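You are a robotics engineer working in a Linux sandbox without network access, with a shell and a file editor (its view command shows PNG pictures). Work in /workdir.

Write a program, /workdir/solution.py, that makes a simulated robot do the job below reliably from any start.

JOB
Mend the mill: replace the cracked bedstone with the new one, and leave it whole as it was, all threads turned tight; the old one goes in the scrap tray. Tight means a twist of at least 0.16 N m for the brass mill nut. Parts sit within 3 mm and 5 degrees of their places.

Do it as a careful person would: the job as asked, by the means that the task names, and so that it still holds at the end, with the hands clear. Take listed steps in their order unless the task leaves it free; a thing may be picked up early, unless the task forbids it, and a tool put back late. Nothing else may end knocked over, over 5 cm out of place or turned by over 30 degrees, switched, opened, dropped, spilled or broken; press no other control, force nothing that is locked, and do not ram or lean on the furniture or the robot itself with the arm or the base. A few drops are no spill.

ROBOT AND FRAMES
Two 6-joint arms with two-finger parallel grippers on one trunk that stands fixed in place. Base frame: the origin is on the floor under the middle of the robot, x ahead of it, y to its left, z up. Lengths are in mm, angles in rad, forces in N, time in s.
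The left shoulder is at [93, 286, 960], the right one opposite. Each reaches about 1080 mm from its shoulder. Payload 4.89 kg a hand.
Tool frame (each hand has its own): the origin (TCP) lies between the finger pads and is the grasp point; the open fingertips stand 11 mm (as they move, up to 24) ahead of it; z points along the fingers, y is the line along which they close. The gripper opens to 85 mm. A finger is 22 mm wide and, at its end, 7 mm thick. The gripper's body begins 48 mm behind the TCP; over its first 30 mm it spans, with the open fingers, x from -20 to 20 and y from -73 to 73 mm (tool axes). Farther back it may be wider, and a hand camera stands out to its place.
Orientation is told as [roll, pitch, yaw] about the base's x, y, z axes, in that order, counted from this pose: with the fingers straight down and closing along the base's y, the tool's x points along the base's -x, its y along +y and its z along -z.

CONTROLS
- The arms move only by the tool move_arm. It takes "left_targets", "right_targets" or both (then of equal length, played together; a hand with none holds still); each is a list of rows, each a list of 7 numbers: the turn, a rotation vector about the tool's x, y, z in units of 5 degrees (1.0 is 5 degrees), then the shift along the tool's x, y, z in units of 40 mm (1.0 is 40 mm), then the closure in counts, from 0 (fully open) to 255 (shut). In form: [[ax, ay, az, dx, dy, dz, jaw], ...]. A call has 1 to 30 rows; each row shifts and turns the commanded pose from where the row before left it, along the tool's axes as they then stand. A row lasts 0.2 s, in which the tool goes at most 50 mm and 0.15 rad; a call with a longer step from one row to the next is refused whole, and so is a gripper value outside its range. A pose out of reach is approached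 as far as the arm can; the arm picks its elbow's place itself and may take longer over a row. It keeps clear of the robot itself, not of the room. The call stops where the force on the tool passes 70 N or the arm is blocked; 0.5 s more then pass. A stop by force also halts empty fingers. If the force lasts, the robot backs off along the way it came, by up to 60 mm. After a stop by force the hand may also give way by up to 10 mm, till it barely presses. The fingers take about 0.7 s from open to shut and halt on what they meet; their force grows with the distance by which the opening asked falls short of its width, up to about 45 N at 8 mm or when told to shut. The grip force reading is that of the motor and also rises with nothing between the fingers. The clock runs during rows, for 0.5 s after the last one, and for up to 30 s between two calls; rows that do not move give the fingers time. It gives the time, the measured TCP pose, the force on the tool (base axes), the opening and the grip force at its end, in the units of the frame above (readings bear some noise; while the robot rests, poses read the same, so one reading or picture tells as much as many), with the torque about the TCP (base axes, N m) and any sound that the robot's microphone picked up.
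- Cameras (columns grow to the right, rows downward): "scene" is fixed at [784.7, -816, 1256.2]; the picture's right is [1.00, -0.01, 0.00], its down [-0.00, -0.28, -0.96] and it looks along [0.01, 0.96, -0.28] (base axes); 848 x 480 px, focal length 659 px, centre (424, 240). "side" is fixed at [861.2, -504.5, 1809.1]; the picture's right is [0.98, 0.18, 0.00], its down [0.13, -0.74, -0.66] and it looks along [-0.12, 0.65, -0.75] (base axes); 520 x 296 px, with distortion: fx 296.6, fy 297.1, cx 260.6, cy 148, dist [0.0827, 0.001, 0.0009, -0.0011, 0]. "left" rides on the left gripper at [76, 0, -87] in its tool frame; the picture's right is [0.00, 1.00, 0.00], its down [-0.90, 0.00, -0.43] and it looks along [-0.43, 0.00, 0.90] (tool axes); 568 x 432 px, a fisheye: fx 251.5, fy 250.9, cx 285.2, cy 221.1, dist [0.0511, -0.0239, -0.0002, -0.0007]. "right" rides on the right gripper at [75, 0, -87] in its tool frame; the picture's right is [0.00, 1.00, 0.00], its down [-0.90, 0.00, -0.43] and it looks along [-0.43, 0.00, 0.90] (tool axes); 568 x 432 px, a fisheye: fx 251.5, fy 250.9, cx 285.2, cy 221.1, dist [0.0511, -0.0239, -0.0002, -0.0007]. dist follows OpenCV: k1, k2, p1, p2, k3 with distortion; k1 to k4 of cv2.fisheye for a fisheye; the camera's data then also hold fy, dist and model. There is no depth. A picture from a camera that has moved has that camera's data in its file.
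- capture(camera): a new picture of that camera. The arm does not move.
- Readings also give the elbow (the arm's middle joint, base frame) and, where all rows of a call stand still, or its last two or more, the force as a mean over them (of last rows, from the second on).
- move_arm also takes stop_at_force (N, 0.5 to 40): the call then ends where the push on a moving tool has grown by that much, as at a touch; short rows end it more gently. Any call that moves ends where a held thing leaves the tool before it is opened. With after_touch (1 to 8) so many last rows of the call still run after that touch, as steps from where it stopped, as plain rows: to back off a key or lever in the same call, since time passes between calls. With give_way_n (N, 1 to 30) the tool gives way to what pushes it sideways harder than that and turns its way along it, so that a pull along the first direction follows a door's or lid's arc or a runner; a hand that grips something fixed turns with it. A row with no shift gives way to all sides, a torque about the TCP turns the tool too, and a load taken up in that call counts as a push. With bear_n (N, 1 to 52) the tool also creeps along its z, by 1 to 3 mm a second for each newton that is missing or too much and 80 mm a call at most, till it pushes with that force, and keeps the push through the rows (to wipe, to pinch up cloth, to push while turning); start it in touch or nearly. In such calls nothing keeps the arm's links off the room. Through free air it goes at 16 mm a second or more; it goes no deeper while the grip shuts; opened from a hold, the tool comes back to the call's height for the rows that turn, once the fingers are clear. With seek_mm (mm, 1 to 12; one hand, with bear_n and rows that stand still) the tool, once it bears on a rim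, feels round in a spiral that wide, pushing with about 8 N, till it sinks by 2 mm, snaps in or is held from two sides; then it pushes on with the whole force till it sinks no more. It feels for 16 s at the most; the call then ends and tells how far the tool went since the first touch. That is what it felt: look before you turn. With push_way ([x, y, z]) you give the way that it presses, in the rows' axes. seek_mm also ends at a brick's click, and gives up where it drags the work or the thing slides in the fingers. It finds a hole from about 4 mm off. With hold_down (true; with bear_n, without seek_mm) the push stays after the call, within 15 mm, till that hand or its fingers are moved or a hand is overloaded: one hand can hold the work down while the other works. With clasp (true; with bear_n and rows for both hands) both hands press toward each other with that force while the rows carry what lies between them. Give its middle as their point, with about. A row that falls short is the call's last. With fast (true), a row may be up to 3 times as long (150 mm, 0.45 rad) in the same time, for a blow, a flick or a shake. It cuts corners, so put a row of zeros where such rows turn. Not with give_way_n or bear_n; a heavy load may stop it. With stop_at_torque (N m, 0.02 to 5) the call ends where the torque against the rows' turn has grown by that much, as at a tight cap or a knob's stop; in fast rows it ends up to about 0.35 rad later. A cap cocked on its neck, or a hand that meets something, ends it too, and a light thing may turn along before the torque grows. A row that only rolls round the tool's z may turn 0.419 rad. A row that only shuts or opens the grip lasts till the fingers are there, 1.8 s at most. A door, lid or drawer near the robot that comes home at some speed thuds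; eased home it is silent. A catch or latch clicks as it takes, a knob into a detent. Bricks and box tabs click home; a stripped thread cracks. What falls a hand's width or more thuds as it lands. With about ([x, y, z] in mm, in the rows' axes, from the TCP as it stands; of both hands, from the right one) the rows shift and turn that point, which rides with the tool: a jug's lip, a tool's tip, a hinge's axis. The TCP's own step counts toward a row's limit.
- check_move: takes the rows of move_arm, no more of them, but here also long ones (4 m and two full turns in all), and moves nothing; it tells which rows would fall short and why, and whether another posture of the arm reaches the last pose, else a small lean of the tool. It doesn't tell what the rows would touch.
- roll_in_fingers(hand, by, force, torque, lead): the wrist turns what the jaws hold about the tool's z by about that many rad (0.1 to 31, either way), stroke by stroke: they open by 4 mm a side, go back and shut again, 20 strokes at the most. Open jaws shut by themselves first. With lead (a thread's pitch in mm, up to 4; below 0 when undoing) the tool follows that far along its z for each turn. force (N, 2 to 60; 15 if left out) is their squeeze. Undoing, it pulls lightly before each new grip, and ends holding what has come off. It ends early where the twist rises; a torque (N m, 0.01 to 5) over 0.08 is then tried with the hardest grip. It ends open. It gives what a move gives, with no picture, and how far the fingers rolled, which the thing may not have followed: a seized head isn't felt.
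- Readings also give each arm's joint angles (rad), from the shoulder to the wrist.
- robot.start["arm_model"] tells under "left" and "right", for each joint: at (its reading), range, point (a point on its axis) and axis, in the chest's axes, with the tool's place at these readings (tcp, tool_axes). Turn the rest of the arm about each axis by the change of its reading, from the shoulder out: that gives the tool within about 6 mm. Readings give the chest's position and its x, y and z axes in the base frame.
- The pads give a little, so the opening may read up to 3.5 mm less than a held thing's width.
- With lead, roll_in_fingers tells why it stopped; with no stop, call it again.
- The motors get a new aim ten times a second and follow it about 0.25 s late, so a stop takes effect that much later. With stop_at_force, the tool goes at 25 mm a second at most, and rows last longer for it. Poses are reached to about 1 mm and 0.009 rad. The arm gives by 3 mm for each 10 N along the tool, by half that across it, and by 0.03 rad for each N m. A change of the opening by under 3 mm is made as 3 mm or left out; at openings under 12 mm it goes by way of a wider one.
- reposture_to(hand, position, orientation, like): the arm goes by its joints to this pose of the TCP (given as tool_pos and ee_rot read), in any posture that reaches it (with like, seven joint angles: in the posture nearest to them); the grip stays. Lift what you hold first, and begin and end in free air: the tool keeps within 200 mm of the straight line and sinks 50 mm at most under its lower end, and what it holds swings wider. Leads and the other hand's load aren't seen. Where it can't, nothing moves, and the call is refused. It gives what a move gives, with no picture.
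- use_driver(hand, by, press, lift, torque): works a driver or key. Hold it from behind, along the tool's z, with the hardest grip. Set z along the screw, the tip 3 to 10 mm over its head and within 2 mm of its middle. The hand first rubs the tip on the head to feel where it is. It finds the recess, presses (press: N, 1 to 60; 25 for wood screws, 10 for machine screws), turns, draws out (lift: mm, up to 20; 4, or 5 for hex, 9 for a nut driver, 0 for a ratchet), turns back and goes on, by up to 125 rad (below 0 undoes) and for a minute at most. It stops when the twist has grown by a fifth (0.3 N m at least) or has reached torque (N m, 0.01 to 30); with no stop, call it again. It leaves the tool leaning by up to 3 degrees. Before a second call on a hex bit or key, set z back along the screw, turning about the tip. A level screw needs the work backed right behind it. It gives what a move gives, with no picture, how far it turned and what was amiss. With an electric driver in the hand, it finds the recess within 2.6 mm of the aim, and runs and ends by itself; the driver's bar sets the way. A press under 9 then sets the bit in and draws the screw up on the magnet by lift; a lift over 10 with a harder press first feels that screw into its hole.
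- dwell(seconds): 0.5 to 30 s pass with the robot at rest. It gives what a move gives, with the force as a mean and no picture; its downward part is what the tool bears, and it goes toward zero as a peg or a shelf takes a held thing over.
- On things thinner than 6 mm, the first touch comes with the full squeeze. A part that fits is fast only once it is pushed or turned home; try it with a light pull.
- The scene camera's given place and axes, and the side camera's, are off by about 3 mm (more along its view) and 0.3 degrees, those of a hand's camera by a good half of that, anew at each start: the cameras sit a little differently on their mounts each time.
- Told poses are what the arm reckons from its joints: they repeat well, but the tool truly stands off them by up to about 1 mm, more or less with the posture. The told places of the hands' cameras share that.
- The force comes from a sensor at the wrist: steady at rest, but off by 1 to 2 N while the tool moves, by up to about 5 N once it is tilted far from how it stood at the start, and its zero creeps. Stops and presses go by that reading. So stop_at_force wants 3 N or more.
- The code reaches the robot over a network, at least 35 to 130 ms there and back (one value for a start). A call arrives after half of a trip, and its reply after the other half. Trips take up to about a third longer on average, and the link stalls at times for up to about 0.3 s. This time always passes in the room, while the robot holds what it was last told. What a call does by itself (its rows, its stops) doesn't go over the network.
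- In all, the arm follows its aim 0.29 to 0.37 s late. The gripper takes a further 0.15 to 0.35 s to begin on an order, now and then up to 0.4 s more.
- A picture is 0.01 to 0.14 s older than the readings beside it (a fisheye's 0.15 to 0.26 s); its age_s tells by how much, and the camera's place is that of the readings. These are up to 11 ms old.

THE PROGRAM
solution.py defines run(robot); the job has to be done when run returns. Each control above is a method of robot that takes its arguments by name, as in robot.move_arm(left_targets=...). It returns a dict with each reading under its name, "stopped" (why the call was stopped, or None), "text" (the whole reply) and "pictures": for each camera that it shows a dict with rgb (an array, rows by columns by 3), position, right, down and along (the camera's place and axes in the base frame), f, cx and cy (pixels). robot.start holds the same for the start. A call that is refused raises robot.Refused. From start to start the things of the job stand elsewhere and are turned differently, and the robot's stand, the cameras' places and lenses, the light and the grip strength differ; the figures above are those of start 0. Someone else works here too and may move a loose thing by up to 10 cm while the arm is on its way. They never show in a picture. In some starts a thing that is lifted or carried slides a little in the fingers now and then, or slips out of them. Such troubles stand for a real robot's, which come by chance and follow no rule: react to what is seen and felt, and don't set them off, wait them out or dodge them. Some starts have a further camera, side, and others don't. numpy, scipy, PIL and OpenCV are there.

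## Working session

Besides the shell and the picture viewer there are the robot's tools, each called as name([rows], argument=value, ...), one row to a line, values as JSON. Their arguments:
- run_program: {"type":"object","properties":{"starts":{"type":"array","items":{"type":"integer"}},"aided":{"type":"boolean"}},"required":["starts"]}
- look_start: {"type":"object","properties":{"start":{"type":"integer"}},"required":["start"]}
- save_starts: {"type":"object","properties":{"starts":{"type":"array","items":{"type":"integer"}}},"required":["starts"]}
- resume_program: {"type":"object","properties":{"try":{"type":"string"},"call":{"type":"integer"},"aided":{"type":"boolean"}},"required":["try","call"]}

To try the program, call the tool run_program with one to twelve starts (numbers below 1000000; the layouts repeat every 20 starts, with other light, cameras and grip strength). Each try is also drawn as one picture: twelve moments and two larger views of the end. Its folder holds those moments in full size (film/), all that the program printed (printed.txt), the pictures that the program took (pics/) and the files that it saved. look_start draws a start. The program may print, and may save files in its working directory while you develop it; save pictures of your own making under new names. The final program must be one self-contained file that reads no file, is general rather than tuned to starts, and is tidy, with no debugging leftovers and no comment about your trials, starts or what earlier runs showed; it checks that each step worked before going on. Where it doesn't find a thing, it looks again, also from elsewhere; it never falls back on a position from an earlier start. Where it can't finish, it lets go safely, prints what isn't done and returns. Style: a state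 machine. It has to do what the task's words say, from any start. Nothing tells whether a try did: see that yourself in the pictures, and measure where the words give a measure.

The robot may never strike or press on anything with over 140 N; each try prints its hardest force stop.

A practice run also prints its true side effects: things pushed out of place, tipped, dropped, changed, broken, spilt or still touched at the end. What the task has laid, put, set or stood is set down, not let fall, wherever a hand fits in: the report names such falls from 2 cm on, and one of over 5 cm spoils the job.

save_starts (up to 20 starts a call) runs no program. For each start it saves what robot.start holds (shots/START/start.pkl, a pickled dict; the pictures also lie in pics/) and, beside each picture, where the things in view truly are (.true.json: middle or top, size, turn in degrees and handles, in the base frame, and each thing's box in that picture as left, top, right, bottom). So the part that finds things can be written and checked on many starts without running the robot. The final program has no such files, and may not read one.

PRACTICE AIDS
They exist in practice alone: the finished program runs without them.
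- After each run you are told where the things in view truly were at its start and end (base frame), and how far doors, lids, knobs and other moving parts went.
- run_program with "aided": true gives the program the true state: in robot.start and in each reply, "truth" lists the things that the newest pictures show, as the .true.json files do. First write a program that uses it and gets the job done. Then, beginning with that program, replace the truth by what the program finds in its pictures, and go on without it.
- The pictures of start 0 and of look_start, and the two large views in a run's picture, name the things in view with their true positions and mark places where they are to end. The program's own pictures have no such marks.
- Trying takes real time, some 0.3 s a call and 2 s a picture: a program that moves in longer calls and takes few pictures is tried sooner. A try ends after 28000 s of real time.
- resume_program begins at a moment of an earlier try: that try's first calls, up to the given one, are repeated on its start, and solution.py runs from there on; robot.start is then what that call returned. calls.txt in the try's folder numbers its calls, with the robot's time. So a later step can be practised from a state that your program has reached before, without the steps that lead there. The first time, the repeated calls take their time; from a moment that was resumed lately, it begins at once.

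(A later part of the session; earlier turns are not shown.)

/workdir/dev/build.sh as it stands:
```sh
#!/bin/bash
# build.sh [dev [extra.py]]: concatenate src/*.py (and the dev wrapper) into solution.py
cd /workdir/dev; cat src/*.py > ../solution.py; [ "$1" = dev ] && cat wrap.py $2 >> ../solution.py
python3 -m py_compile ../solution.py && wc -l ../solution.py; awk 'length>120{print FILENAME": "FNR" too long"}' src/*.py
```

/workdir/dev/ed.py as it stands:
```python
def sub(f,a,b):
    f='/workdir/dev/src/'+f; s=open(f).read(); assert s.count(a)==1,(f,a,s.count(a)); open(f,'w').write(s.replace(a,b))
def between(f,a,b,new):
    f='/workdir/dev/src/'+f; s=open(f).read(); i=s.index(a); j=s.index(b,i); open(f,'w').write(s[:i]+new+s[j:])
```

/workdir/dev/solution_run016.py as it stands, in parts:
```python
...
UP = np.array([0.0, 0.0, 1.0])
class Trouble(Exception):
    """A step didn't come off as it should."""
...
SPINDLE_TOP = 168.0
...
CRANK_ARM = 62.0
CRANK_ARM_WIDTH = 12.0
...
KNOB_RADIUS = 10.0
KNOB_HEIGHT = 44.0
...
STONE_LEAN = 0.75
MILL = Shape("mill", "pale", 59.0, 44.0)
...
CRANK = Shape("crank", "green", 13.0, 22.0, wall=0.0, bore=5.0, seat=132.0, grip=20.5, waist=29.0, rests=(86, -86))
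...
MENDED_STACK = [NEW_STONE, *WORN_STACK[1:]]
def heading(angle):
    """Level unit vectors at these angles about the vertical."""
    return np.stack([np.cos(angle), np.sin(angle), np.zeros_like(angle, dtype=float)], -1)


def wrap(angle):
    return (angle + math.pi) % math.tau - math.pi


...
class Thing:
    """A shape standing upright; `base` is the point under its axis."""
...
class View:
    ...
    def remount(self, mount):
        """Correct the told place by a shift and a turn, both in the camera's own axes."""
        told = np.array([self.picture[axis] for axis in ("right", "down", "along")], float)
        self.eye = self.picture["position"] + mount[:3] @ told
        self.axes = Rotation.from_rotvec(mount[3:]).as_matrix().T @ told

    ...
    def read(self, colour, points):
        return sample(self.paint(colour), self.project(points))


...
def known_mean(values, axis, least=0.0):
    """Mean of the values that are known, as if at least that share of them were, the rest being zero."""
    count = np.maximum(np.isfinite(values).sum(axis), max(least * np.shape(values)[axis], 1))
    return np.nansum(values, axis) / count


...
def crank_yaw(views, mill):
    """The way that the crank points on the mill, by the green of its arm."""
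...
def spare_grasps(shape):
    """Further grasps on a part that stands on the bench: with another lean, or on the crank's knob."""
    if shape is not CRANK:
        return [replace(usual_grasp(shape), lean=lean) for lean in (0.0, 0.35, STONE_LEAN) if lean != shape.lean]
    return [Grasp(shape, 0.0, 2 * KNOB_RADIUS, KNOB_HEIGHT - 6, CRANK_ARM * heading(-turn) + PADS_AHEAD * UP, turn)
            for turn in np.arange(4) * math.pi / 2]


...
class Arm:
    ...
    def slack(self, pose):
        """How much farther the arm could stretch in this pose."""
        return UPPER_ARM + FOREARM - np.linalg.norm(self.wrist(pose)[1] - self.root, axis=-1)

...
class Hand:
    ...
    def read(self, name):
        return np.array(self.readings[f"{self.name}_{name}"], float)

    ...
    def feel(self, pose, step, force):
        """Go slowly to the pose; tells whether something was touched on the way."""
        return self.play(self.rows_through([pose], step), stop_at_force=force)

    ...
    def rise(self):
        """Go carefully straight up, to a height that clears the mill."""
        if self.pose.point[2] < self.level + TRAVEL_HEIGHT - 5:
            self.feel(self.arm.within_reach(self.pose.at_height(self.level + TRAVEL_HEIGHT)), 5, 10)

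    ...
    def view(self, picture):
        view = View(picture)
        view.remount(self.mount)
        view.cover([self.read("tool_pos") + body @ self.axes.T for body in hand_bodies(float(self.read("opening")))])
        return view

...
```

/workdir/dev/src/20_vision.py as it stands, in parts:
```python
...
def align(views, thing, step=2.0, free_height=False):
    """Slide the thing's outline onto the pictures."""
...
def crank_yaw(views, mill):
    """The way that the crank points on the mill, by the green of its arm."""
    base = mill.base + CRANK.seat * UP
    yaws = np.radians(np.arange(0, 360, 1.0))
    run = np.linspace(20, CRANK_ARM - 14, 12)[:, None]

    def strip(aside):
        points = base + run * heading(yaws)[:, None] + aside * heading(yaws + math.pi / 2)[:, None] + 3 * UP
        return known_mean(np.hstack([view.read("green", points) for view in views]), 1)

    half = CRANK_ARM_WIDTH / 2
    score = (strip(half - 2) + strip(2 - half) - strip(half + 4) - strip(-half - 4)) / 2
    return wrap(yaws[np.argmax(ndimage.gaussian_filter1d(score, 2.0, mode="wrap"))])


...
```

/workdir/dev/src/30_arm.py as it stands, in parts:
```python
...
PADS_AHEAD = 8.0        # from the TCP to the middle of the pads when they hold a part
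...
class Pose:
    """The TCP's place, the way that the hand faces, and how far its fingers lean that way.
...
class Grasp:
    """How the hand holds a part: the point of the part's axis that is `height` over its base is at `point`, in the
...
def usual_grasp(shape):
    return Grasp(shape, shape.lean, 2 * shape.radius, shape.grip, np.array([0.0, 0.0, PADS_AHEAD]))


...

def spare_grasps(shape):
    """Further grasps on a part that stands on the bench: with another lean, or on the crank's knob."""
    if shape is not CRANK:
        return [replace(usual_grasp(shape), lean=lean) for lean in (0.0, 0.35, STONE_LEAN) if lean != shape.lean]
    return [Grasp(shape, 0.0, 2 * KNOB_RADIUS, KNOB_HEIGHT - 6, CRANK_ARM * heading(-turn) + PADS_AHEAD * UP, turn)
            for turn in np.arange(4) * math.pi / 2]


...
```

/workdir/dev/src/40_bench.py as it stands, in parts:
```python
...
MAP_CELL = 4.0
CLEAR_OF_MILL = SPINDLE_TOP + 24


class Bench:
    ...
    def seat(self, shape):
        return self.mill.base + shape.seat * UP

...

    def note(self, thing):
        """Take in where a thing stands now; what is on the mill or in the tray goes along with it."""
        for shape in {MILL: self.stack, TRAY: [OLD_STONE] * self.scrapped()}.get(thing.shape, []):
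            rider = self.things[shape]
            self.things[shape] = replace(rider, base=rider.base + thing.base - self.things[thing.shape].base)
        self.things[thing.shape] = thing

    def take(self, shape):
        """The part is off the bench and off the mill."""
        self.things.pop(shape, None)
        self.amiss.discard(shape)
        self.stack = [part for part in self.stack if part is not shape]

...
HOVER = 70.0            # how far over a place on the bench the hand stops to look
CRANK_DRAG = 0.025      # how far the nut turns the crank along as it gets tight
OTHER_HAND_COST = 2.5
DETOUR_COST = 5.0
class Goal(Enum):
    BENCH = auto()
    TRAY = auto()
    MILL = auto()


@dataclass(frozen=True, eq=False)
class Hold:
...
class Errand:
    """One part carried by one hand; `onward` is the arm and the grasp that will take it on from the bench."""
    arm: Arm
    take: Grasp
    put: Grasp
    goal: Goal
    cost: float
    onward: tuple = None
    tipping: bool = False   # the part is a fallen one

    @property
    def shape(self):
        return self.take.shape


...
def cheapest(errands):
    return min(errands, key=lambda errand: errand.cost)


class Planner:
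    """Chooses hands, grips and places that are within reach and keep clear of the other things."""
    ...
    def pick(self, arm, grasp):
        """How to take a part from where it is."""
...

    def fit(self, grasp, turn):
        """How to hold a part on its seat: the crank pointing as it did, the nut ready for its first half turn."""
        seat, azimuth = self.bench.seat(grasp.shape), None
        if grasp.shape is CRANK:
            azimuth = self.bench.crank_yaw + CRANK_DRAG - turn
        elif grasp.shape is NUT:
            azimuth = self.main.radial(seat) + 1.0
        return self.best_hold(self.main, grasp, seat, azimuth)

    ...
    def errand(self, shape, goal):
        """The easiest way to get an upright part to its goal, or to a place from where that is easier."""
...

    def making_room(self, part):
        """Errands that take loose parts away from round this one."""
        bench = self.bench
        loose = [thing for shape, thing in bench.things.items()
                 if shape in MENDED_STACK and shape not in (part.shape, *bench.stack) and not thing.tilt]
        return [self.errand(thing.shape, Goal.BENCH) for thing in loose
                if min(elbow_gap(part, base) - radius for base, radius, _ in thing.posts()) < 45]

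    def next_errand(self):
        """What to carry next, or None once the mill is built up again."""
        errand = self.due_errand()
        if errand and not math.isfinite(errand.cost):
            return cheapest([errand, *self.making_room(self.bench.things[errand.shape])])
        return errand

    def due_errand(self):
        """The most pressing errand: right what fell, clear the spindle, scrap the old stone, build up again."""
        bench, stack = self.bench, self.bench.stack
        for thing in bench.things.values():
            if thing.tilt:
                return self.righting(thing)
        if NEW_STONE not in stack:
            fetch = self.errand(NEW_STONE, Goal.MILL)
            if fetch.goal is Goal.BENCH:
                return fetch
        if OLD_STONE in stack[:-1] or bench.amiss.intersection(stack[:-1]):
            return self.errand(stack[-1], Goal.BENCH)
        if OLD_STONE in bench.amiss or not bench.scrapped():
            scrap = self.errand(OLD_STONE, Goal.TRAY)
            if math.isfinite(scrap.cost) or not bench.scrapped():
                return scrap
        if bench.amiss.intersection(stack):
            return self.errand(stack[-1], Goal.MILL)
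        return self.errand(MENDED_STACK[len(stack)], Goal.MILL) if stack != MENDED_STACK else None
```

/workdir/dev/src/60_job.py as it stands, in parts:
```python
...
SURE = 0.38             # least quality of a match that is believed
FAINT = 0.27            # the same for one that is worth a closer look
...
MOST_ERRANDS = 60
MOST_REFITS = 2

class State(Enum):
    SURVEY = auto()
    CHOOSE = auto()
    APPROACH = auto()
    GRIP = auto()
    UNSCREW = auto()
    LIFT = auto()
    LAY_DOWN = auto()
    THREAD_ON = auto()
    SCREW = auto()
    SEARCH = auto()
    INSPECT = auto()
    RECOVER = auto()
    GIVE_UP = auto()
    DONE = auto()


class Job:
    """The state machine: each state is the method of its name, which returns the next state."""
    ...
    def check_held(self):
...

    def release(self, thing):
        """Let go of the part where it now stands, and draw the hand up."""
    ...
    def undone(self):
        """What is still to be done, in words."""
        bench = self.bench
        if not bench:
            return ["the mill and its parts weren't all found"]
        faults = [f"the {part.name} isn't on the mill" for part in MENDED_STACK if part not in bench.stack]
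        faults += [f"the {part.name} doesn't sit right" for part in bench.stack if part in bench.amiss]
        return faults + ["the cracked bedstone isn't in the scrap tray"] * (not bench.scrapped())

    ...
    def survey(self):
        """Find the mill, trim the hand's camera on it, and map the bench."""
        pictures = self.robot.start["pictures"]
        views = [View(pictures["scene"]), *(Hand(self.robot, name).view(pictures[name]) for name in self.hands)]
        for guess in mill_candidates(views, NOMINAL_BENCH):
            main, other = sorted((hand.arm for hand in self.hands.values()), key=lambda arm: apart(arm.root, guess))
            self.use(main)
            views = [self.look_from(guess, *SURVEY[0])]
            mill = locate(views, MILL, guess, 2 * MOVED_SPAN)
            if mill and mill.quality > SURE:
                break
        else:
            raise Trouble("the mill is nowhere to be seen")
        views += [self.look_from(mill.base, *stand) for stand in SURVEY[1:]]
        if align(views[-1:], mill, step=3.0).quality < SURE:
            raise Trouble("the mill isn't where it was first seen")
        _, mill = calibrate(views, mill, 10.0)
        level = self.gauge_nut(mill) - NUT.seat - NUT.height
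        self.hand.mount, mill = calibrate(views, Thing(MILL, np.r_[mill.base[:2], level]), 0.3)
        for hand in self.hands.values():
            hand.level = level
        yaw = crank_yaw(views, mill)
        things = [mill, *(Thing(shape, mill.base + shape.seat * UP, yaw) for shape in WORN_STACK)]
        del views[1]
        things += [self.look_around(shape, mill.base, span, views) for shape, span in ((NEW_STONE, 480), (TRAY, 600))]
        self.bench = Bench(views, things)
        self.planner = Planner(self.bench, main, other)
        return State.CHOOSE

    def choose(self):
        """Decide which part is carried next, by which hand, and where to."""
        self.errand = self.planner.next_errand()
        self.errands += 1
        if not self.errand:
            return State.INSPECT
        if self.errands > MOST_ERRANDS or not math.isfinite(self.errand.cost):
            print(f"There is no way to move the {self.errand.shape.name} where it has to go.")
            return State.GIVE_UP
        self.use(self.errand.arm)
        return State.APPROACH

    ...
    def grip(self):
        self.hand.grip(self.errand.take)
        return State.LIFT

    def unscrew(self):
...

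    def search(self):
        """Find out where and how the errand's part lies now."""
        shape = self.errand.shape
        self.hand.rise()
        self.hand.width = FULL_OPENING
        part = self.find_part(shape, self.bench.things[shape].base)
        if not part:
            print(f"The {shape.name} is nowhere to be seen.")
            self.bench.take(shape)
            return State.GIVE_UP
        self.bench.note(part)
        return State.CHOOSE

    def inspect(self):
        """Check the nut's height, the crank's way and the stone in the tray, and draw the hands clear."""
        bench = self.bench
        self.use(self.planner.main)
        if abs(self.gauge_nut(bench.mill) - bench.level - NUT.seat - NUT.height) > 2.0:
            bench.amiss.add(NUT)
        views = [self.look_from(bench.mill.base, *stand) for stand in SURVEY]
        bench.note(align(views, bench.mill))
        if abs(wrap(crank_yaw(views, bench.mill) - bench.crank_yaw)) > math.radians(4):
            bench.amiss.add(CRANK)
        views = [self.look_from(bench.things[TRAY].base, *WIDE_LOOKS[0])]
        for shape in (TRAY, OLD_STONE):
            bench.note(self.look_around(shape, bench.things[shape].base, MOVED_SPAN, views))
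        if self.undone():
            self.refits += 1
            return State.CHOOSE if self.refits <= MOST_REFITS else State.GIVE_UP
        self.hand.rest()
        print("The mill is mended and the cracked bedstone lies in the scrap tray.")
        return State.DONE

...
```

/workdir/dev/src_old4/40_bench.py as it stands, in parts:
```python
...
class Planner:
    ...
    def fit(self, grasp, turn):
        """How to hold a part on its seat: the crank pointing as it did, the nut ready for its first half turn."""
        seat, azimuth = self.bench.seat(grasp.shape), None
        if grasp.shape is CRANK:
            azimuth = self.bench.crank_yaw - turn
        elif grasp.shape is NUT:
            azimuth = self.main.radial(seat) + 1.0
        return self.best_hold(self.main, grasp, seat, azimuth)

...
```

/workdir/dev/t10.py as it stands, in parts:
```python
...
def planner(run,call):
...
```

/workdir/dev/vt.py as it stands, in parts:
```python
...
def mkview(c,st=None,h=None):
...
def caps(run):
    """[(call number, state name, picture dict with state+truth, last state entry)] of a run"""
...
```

```bash
cd /workdir/dev && cat vt.py; cat > u17.py <<'E'
from vt import *
import itertools
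def fine(views, mill, z=3):
    base = mill.base + CRANK.seat * UP
    yaws = np.radians(np.arange(0, 360, 0.25))
    run = np.linspace(20, CRANK_ARM - 14, 12)[:, None]
    def strip(aside):
        points = base + run * heading(yaws)[:, None] + aside * heading(yaws + math.pi / 2)[:, None] + z * UP
        return known_mean(np.hstack([view.read("green", points) for view in views]), 1)
    half = CRANK_ARM_WIDTH / 2
    score = (strip(half - 2) + strip(2 - half) - strip(half + 4) - strip(-half - 4)) / 2
    return wrap(yaws[np.argmax(ndimage.gaussian_filter1d(score, 8.0, mode="wrap"))])
for r in sorted(glob.glob('/workdir/runs/01[0124]*')):
    run=r.split('/')[-1]
    try: C,L=caps(run)
    except Exception as e: print(run,e); continue
    ch=[e for e in L if e['kind']=='state' and e['name']=='choose']
    if not ch: continue
    se=ch[0]; end=L[-1]
    out=[]
    for label,cs,mill in (('sur',[c for n,s,c,_ in C if s['name']=='survey'][:5],se['things']['mill']),('ins',[c for n,s,c,_ in C if s['name']=='inspect'][-6:-1],end['things']['mill'])):
        if len(cs)<5: continue
        vs=[mkview(c,h=c['hand']) for c in cs]
        for v in vs: v.remount(se['mounts'][se['hand']])
        m=Thing(MILL,mill[0])
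        tr=[t['yaw'] for c in cs for t in c['truth'] if t['name']=='green crank']
        if not tr: continue
        d=lambda y:(math.degrees(y)-tr[-1]+180)%360-180
        out.append(f"{label} {d(crank_yaw(vs,m)):+.1f} fine {d(fine(vs,m)):+.1f}")
    print(run,*out,flush=True)
E
timeout 550 python3 u17.py 2>&1 | tail -60
```

```text
import sys,glob,time,pickle,json; sys.path.insert(0,'/workdir/dev')
from cam import load
exec(''.join(open(f).read() for f in sorted(glob.glob('/workdir/dev/src/[1-6]*.py'))))
np.set_printoptions(precision=1,suppress=True,linewidth=200)
TD=np.diag([-1.0,1,-1])
def mkview(c,st=None,h=None):
    v=View(c); st=st or c.get('state')
    if c.get('model')=='fisheye':
        if h is None: h=min(('left','right'),key=lambda h:np.linalg.norm(c['position']-np.array(st[h+'_tool_pos'])))
        p=np.array(st[h+'_tool_pos']); R=Rotation.from_euler('xyz',st[h+'_ee_rot']).as_matrix()@TD
        v.cover([p+b@R.T for b in hand_bodies(max(0,st[h+'_opening']))]); v.p,v.R,v.opening=p,R,st[h+'_opening']
    return v
def truth(c): return {t['name']:t for t in c['truth']}
def base(t): return np.array(t['centre'][:2]+[t['foot_top_z'][0]],float)
def draw(v,things,sc=1):
    im=cv2.resize(np.ascontiguousarray(v.picture['rgb'][:,:,::-1]),None,fx=sc,fy=sc,interpolation=cv2.INTER_CUBIC)
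    for t in things:
        if t is None: continue
        for P,_,_ in t.outline(v.eye):
            for u in v.project(P): cv2.circle(im,tuple(((u+.5)*sc-.5).round().astype(int).tolist()),1,(255,0,255),-1)
    return im
def caps(run):
    """[(call number, state name, picture dict with state+truth, last state entry)] of a run"""
    r=sorted(glob.glob('/workdir/runs/%s*'%run))[0]; L=pickle.load(open(r+'/log.pkl','rb'))
    fs=[f for f in sorted(glob.glob(r+'/pics/*.png'),key=lambda f:int(f.split('/')[-1].split('_')[0])) if '/000_' not in f]; out=[]; n=0; se=None
    for e in L:
        if e['kind']!='call': se=e; continue
        n+=1
        if e['name']!='capture': last=e['reply']
        else:
            c=load(fs[len(out)]); c['state']=last; c['truth']=e['reply'].get('truth') or []; c['hand']=e['args']['camera']; c['file']=fs[len(out)]; out.append((n,se['name'],c,se))
    return out,L
Traceback (most recent call last):
  File "/workdir/dev/u17.py", line 21, in <module>
    for label,cs,mill in (('sur',[c for n,s,c,_ in C if s['name']=='survey'][:5],se['things']['mill']),('ins',[c for n,s,c,_ in C if s['name']=='inspect'][-6:-1],end['things']['mill'])):
                                                        ~^^^^^^^^
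TypeError: string indices must be integers, not 'str'
```

```bash
cd /workdir/dev && sed -i "s/s\['name'\]==/s==/g" u17.py && timeout 570 python3 u17.py 2>&1 | tail -60
```

```text
010_start77 sur +0.0 fine +0.0
010_start78 sur +1.0 fine +1.5
010_start79 sur +0.0 fine -0.5
010_start80 sur +0.0 fine -0.2
010_start81 sur -1.0 fine -0.7
010_start82 sur -0.0 fine -0.0
010_start83 sur -1.0 fine -1.0
010_start84 sur +0.0 fine -0.2
010_start85 sur +0.0 fine -0.3
010_start86 sur -1.0 fine -1.2
010_start87 sur -0.0 fine -0.2
010_start88 sur +0.0 fine +0.0
011_start100 sur +0.0 fine +0.0 ins -0.0 fine +0.5
011_start89 sur +0.0 fine +0.2 ins +0.0 fine +0.0
011_start90 sur -1.0 fine -1.0 ins +1.0 fine +0.8
011_start91 sur +0.0 fine +0.0 ins -1.0 fine -1.0
011_start92 sur +0.0 fine +0.0 ins +1.0 fine +0.8
011_start93 sur -0.0 fine -0.2 ins +1.0 fine +0.8
011_start94 sur +0.0 fine +0.0 ins +1.0 fine +1.2
011_start95 sur +0.0 fine -0.3 ins +0.0 fine +0.2
011_start96 sur -0.0 fine -0.5 ins +0.0 fine +0.3
011_start97 sur +0.0 fine +0.0 ins +0.0 fine +0.0
011_start98 sur +1.0 fine +1.2 ins +1.0 fine +1.5
011_start99 sur -1.0 fine -0.5
012_start101 sur -1.0 fine -0.7 ins -1.0 fine -0.8
012_start102 sur -0.0 fine -0.3 ins +1.0 fine +1.0
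012_start103 sur -1.0 fine -0.7 ins +1.0 fine +0.8
012_start104 sur +0.0 fine +0.2 ins +0.0 fine +0.3
012_start105 sur +0.0 fine +0.3 ins +0.0 fine -0.2
012_start106 sur -1.0 fine -1.0 ins +0.0 fine +0.0
012_start107 sur -0.0 fine -0.2 ins +0.0 fine +0.3
012_start108 sur +0.0 fine +0.0 ins +1.0 fine +0.8
012_start109 sur +1.0 fine +0.5 ins +0.0 fine +0.3
012_start110 sur -1.0 fine -0.8 ins +0.0 fine -0.2
012_start111 sur +0.0 fine +0.0 ins +0.0 fine +0.0
012_start114 sur +0.0 fine -0.2 ins +0.0 fine +0.0
014_start132 sur -1.0 fine -0.5
014_start133 sur -0.0 fine -0.2
014_start134 sur -1.0 fine -0.8
014_start135 sur +0.0 fine -0.5
014_start136 sur -1.0 fine -0.7
014_start137 sur +0.0 fine +0.0
014_start138 sur +1.0 fine +1.0
014_start139 sur +0.0 fine +0.0
014_start140 sur +0.0 fine -0.2
014_start141 sur -1.0 fine -0.5
014_start142 sur -0.0 fine -0.0
014_start143 sur -1.0 fine -0.5
```

```bash
cd /workdir/dev && python3 - <<'E'
from ed import sub
sub('60_job.py','''        if align(views[-1:], mill, step=3.0).quality < SURE:''','''        if align(views[-1:], mill, step=3.0).quality < FAINT:''')
sub('20_vision.py','''    yaws = np.radians(np.arange(0, 360, 1.0))
    run''','''    yaws = np.radians(np.arange(0, 360, 0.5))
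    run''')
sub('20_vision.py','''ndimage.gaussian_filter1d(score, 2.0, mode="wrap")''','''ndimage.gaussian_filter1d(score, 4.0, mode="wrap")''')
sub('40_bench.py','''CRANK_DRAG = 0.025      # how far the nut turns the crank along as it gets tight
''','')
sub('40_bench.py','''self.bench.crank_yaw + CRANK_DRAG - turn''','''self.bench.crank_yaw - turn''')
sub('40_bench.py','''CLEAR_OF_MILL = SPINDLE_TOP + 24
''','''CLEAR_OF_MILL = SPINDLE_TOP + 24
CRANK_LEEWAY = 0.03     # how far the crank may point from the way that it did
''')
sub('40_bench.py','''    def note(self, thing):''','''    def crank_askew(self):
        """How far the crank on the mill has to be turned to point as it did; zero within the leeway."""
        turn = wrap(self.crank_yaw - self.things[CRANK].yaw) if CRANK in self.stack else 0.0
        return turn if abs(turn) > CRANK_LEEWAY else 0.0

    def note(self, thing):''')
sub('40_bench.py','''    MILL = auto()

''','''    MILL = auto()
    HEADING = auto()    # the crank stays on the mill and is turned

''')
sub('40_bench.py','''    """One part carried by one hand;''','''    """One part moved by one hand;''')
sub('40_bench.py','''    def making_room(self, part):''','''    def pointing(self):
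        """The easiest way to turn the crank on the mill, with the fingers closing on its knob along the knob's way."""
        return cheapest(Errand(arm, grasp, grasp, Goal.HEADING, cost + self.pick(arm, grasp).strain)
                        for (arm, cost), grasp in itertools.product(self.arms.items(), spare_grasps(CRANK)[::2]))

    def making_room(self, part):''')
sub('40_bench.py','''        """What to carry next, or None''','''        """What to move next, or None''')
sub('40_bench.py','''        return self.errand(MENDED_STACK[len(stack)], Goal.MILL) if stack != MENDED_STACK else None''','''        if stack != MENDED_STACK:
            return self.errand(MENDED_STACK[len(stack)], Goal.MILL)
        return self.pointing() if bench.crank_askew() else None''')
sub('60_job.py','MOST_REFITS = 2','MOST_REFITS = 3')
sub('60_job.py','''    SCREW = auto()
    SEARCH''','''    SCREW = auto()
    POINT_CRANK = auto()
    SEARCH''')
sub('60_job.py','''        return faults + ["the cracked''','''        faults += ["the crank doesn't point as it did"] * bool(bench.crank_askew())
        return faults + ["the cracked''')
sub('60_job.py','''which part is carried next,''','''which part is moved next,''')
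sub('60_job.py','''        self.hand.grip(self.errand.take)
        return State.LIFT
''','''        self.hand.grip(self.errand.take)
        return State.POINT_CRANK if self.errand.goal is Goal.HEADING else State.LIFT
''')
sub('60_job.py','''    def search(self):''','''    def point_crank(self):
        """Turn the crank back by its knob, where the nut has dragged it along."""
        hand, crank = self.hand, self.bench.things[CRANK]
        turn = float(np.clip(self.bench.crank_askew(), -0.25, 0.25))
        pose = self.errand.put.pose(crank.base, hand.pose.azimuth + turn)
        if hand.feel(pose, 2, 8):
            raise Trouble("the crank doesn't turn freely")
        self.check_held()
        self.release(replace(crank, yaw=crank.yaw + turn))
        return State.CHOOSE

    def search(self):''')
sub('60_job.py','''        if abs(wrap(crank_yaw(views, bench.mill) - bench.crank_yaw)) > math.radians(4):
            bench.amiss.add(CRANK)
''','''        bench.note(Thing(CRANK, bench.seat(CRANK), crank_yaw(views, bench.mill)))
''')
sub('60_job.py','''        hand.rise()
        return State.CHOOSE if shape in bench.stack else State.SEARCH''','''        hand.rise()
        if errand.goal is Goal.HEADING:
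            return State.INSPECT
        return State.CHOOSE if shape in bench.stack else State.SEARCH''')
E
cat > u18.py <<'E'
from t10 import *
for r in sorted(glob.glob('/workdir/runs/01[012]*')):
    run=r.split('/')[-1]
    P=planner(run,10**6); B=P.bench
    if CRANK not in B.stack: print(run,'n/a'); continue
    B.note(Thing(CRANK,B.seat(CRANK),B.crank_yaw-0.08))
    e=P.next_errand(); h=P.pick(e.arm,e.take)
    print(run,int(run.split('start')[1])%20,P.main.name,e.arm.name,e.goal.name,e.take.turn,round(e.cost,1),'slack',round(float(e.arm.slack(h.pose))),flush=True)
E
timeout 500 python3 u18.py
```

```text
010_start77 17 right right HEADING 3.141592653589793 0.8 slack 313
010_start78 18 right right HEADING 3.141592653589793 0.2 slack 369
010_start79 19 left left HEADING 3.141592653589793 1.2 slack 231
010_start80 0 left left HEADING 0.0 0.0 slack 96
010_start81 1 left left HEADING 0.0 0.1 slack 110
010_start82 2 left left HEADING 0.0 0.2 slack 162
010_start83 3 right right HEADING 0.0 1.0 slack 350
010_start84 4 left left BENCH None 0.0 slack 175
010_start85 5 left left HEADING 0.0 0.1 slack 124
010_start86 6 left left HEADING 0.0 0.8 slack 93
010_start87 7 left left HEADING 0.0 0.0 slack 111
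010_start88 8 left left HEADING 0.0 1.1 slack 144
011_start100 0 left left HEADING 0.0 0.0 slack 97
011_start89 9 left left HEADING 3.141592653589793 0.7 slack 163
011_start90 10 left left HEADING 0.0 0.8 slack 165
011_start91 11 left left HEADING 0.0 inf slack 18
011_start92 12 right right HEADING 3.141592653589793 0.7 slack 309
011_start93 13 left left HEADING 0.0 0.2 slack 187
011_start94 14 left left HEADING 0.0 1.2 slack 138
011_start95 15 left left HEADING 0.0 0.1 slack 142
011_start96 16 left left HEADING 0.0 0.7 slack 111
011_start97 17 right right HEADING 3.141592653589793 0.8 slack 312
011_start98 18 right right HEADING 3.141592653589793 0.2 slack 368
011_start99 n/a
012_start101 1 left left HEADING 0.0 0.1 slack 110
012_start102 2 left left HEADING 0.0 0.2 slack 163
012_start103 3 right right HEADING 0.0 1.0 slack 348
012_start104 4 left left HEADING 3.141592653589793 0.5 slack 195
012_start105 5 left left HEADING 0.0 0.1 slack 124
012_start106 6 left left HEADING 0.0 0.8 slack 94
012_start107 7 left left HEADING 0.0 0.0 slack 111
012_start108 8 left left HEADING 0.0 1.1 slack 142
012_start109 9 left left HEADING 3.141592653589793 0.7 slack 161
012_start110 10 left left HEADING 0.0 0.8 slack 166
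012_start111 11 left left HEADING 0.0 inf slack 19
012_start114 14 left left HEADING 0.0 1.2 slack 138
```

```bash
cd /workdir/dev && python3 - <<'E'
from ed import sub
sub('30_arm.py','''def spare_grasps(shape):
    """Further grasps on a part that stands on the bench: with another lean, or on the crank's knob."""
    if shape is not CRANK:
        return [replace(usual_grasp(shape), lean=lean) for lean in (0.0, 0.35, STONE_LEAN) if lean != shape.lean]
    return [Grasp(shape, 0.0, 2 * KNOB_RADIUS, KNOB_HEIGHT - 6, CRANK_ARM * heading(-turn) + PADS_AHEAD * UP, turn)
            for turn in np.arange(4) * math.pi / 2]
''','''def knob_grasp(turn, lean=0.0):
    """A grasp on the knob of the crank, whose arm points `turn` past the hand's azimuth."""
    to_hub = -CRANK_ARM * heading(turn) @ Pose(np.zeros(3), 0.0, lean).axes
    return Grasp(CRANK, lean, 2 * KNOB_RADIUS, KNOB_HEIGHT - 6, to_hub + PADS_AHEAD * UP, turn)


def spare_grasps(shape):
    """Further grasps on a part that stands on the bench: with another lean, or on the crank's knob."""
    if shape is CRANK:
        return [knob_grasp(turn) for turn in np.arange(4) * math.pi / 2]
    return [replace(usual_grasp(shape), lean=lean) for lean in (0.0, 0.35, STONE_LEAN) if lean != shape.lean]
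''')
sub('40_bench.py','''        return cheapest(Errand(arm, grasp, grasp, Goal.HEADING, cost + self.pick(arm, grasp).strain)
                        for (arm, cost), grasp in itertools.product(self.arms.items(), spare_grasps(CRANK)[::2]))
''','''        grasps = [knob_grasp(turn, lean) for lean in (0.0, 0.35) for turn in (0.0, math.pi)]
        return cheapest(Errand(arm, grasp, grasp, Goal.HEADING, cost + self.pick(arm, grasp).strain)
                        for (arm, cost), grasp in itertools.product(self.arms.items(), grasps))
''')
E
sed -i "s/e.take.turn,round/round(e.take.turn,1),e.take.lean,round/" u18.py
timeout 500 python3 u18.py
cat > ask1.py <<'E'


# ======== throwaway harness: fits the crank askew
_H = {}
_fit0, _screw0, _run0, _kg0 = Planner.fit, Job.screw, run, knob_grasp
def _fit(self, grasp, turn):
    return _fit0(self, grasp, turn - _H['d'] if grasp.shape is CRANK else turn)
def _screw(job):
    s = _screw0(job)
    job.bench.note(replace(job.bench.things[CRANK], yaw=job.bench.crank_yaw))
    return s
def _pointing(self):
    grasps = [knob_grasp(turn, lean) for lean in _H['leans'] for turn in (0.0, math.pi)]
    e = cheapest(Errand(arm, grasp, grasp, Goal.HEADING, cost + self.pick(arm, grasp).strain)
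                 for (arm, cost), grasp in itertools.product(self.arms.items(), grasps))
    print('point %.1f deg lean %.2f turn %.1f' % (math.degrees(self.bench.crank_askew()), e.take.lean, e.take.turn))
    return e
Planner.fit, Job.screw, Planner.pointing = _fit, _screw, _pointing
def run(robot):
    rng = np.random.default_rng(int(robot.start['pictures']['scene']['rgb'].sum()))
    _H['d'] = math.radians(rng.choice([-4, -4, -7, -10, 6, -20])); _H['leans'] = [(0.0, 0.35), (0.0, 0.35), (0.35,)][rng.integers(3)]
    print('askew', round(math.degrees(_H['d'])))
    _run0(robot)
E
./build.sh dev ask1.py
```

```text
010_start77 17 right right HEADING 3.1 0.0 0.8 slack 313
010_start78 18 right right HEADING 3.1 0.0 0.2 slack 369
010_start79 19 left left HEADING 3.1 0.0 1.2 slack 231
010_start80 0 left left HEADING 0.0 0.0 0.0 slack 96
010_start81 1 left left HEADING 0.0 0.0 0.1 slack 110
010_start82 2 left left HEADING 0.0 0.0 0.2 slack 162
010_start83 3 right right HEADING 0.0 0.0 1.0 slack 350
1688 ../solution.pyTraceback (most recent call last):
  File "/workdir/dev/u18.py", line 8, in <module>
    print(run,int(run.split('start')[1])%20,P.main.name,e.arm.name,e.goal.name,round(e.take.turn,1),e.take.lean,round(e.cost,1),'slack',round(float(e.arm.slack(h.pose))),flush=True)
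                                                                               ~~~~~^^^^^^^^^^^^^^^
TypeError: type NoneType doesn't define __round__ method
```

```bash
cd /workdir/dev && sed -i "s/round(e.take.turn,1)/e.take.turn/; s#01\[012\]\*#012*#" u18.py && timeout 500 python3 u18.py
```

```text
012_start101 1 left left HEADING 0.0 0.0 0.1 slack 110
012_start102 2 left left HEADING 0.0 0.0 0.2 slack 163
012_start103 3 right right HEADING 0.0 0.0 1.0 slack 348
012_start104 4 left left HEADING 3.141592653589793 0.0 0.5 slack 195
012_start105 5 left left HEADING 0.0 0.0 0.1 slack 124
012_start106 6 left left HEADING 0.0 0.0 0.8 slack 94
012_start107 7 left left HEADING 0.0 0.0 0.0 slack 111
012_start108 8 left left HEADING 0.0 0.0 1.1 slack 142
012_start109 9 left left HEADING 3.141592653589793 0.0 0.7 slack 161
012_start110 10 left left HEADING 0.0 0.0 0.8 slack 166
012_start111 11 left left HEADING 0.0 0.35 0.1 slack 111
012_start114 14 left left HEADING 0.0 0.0 1.2 slack 138
```

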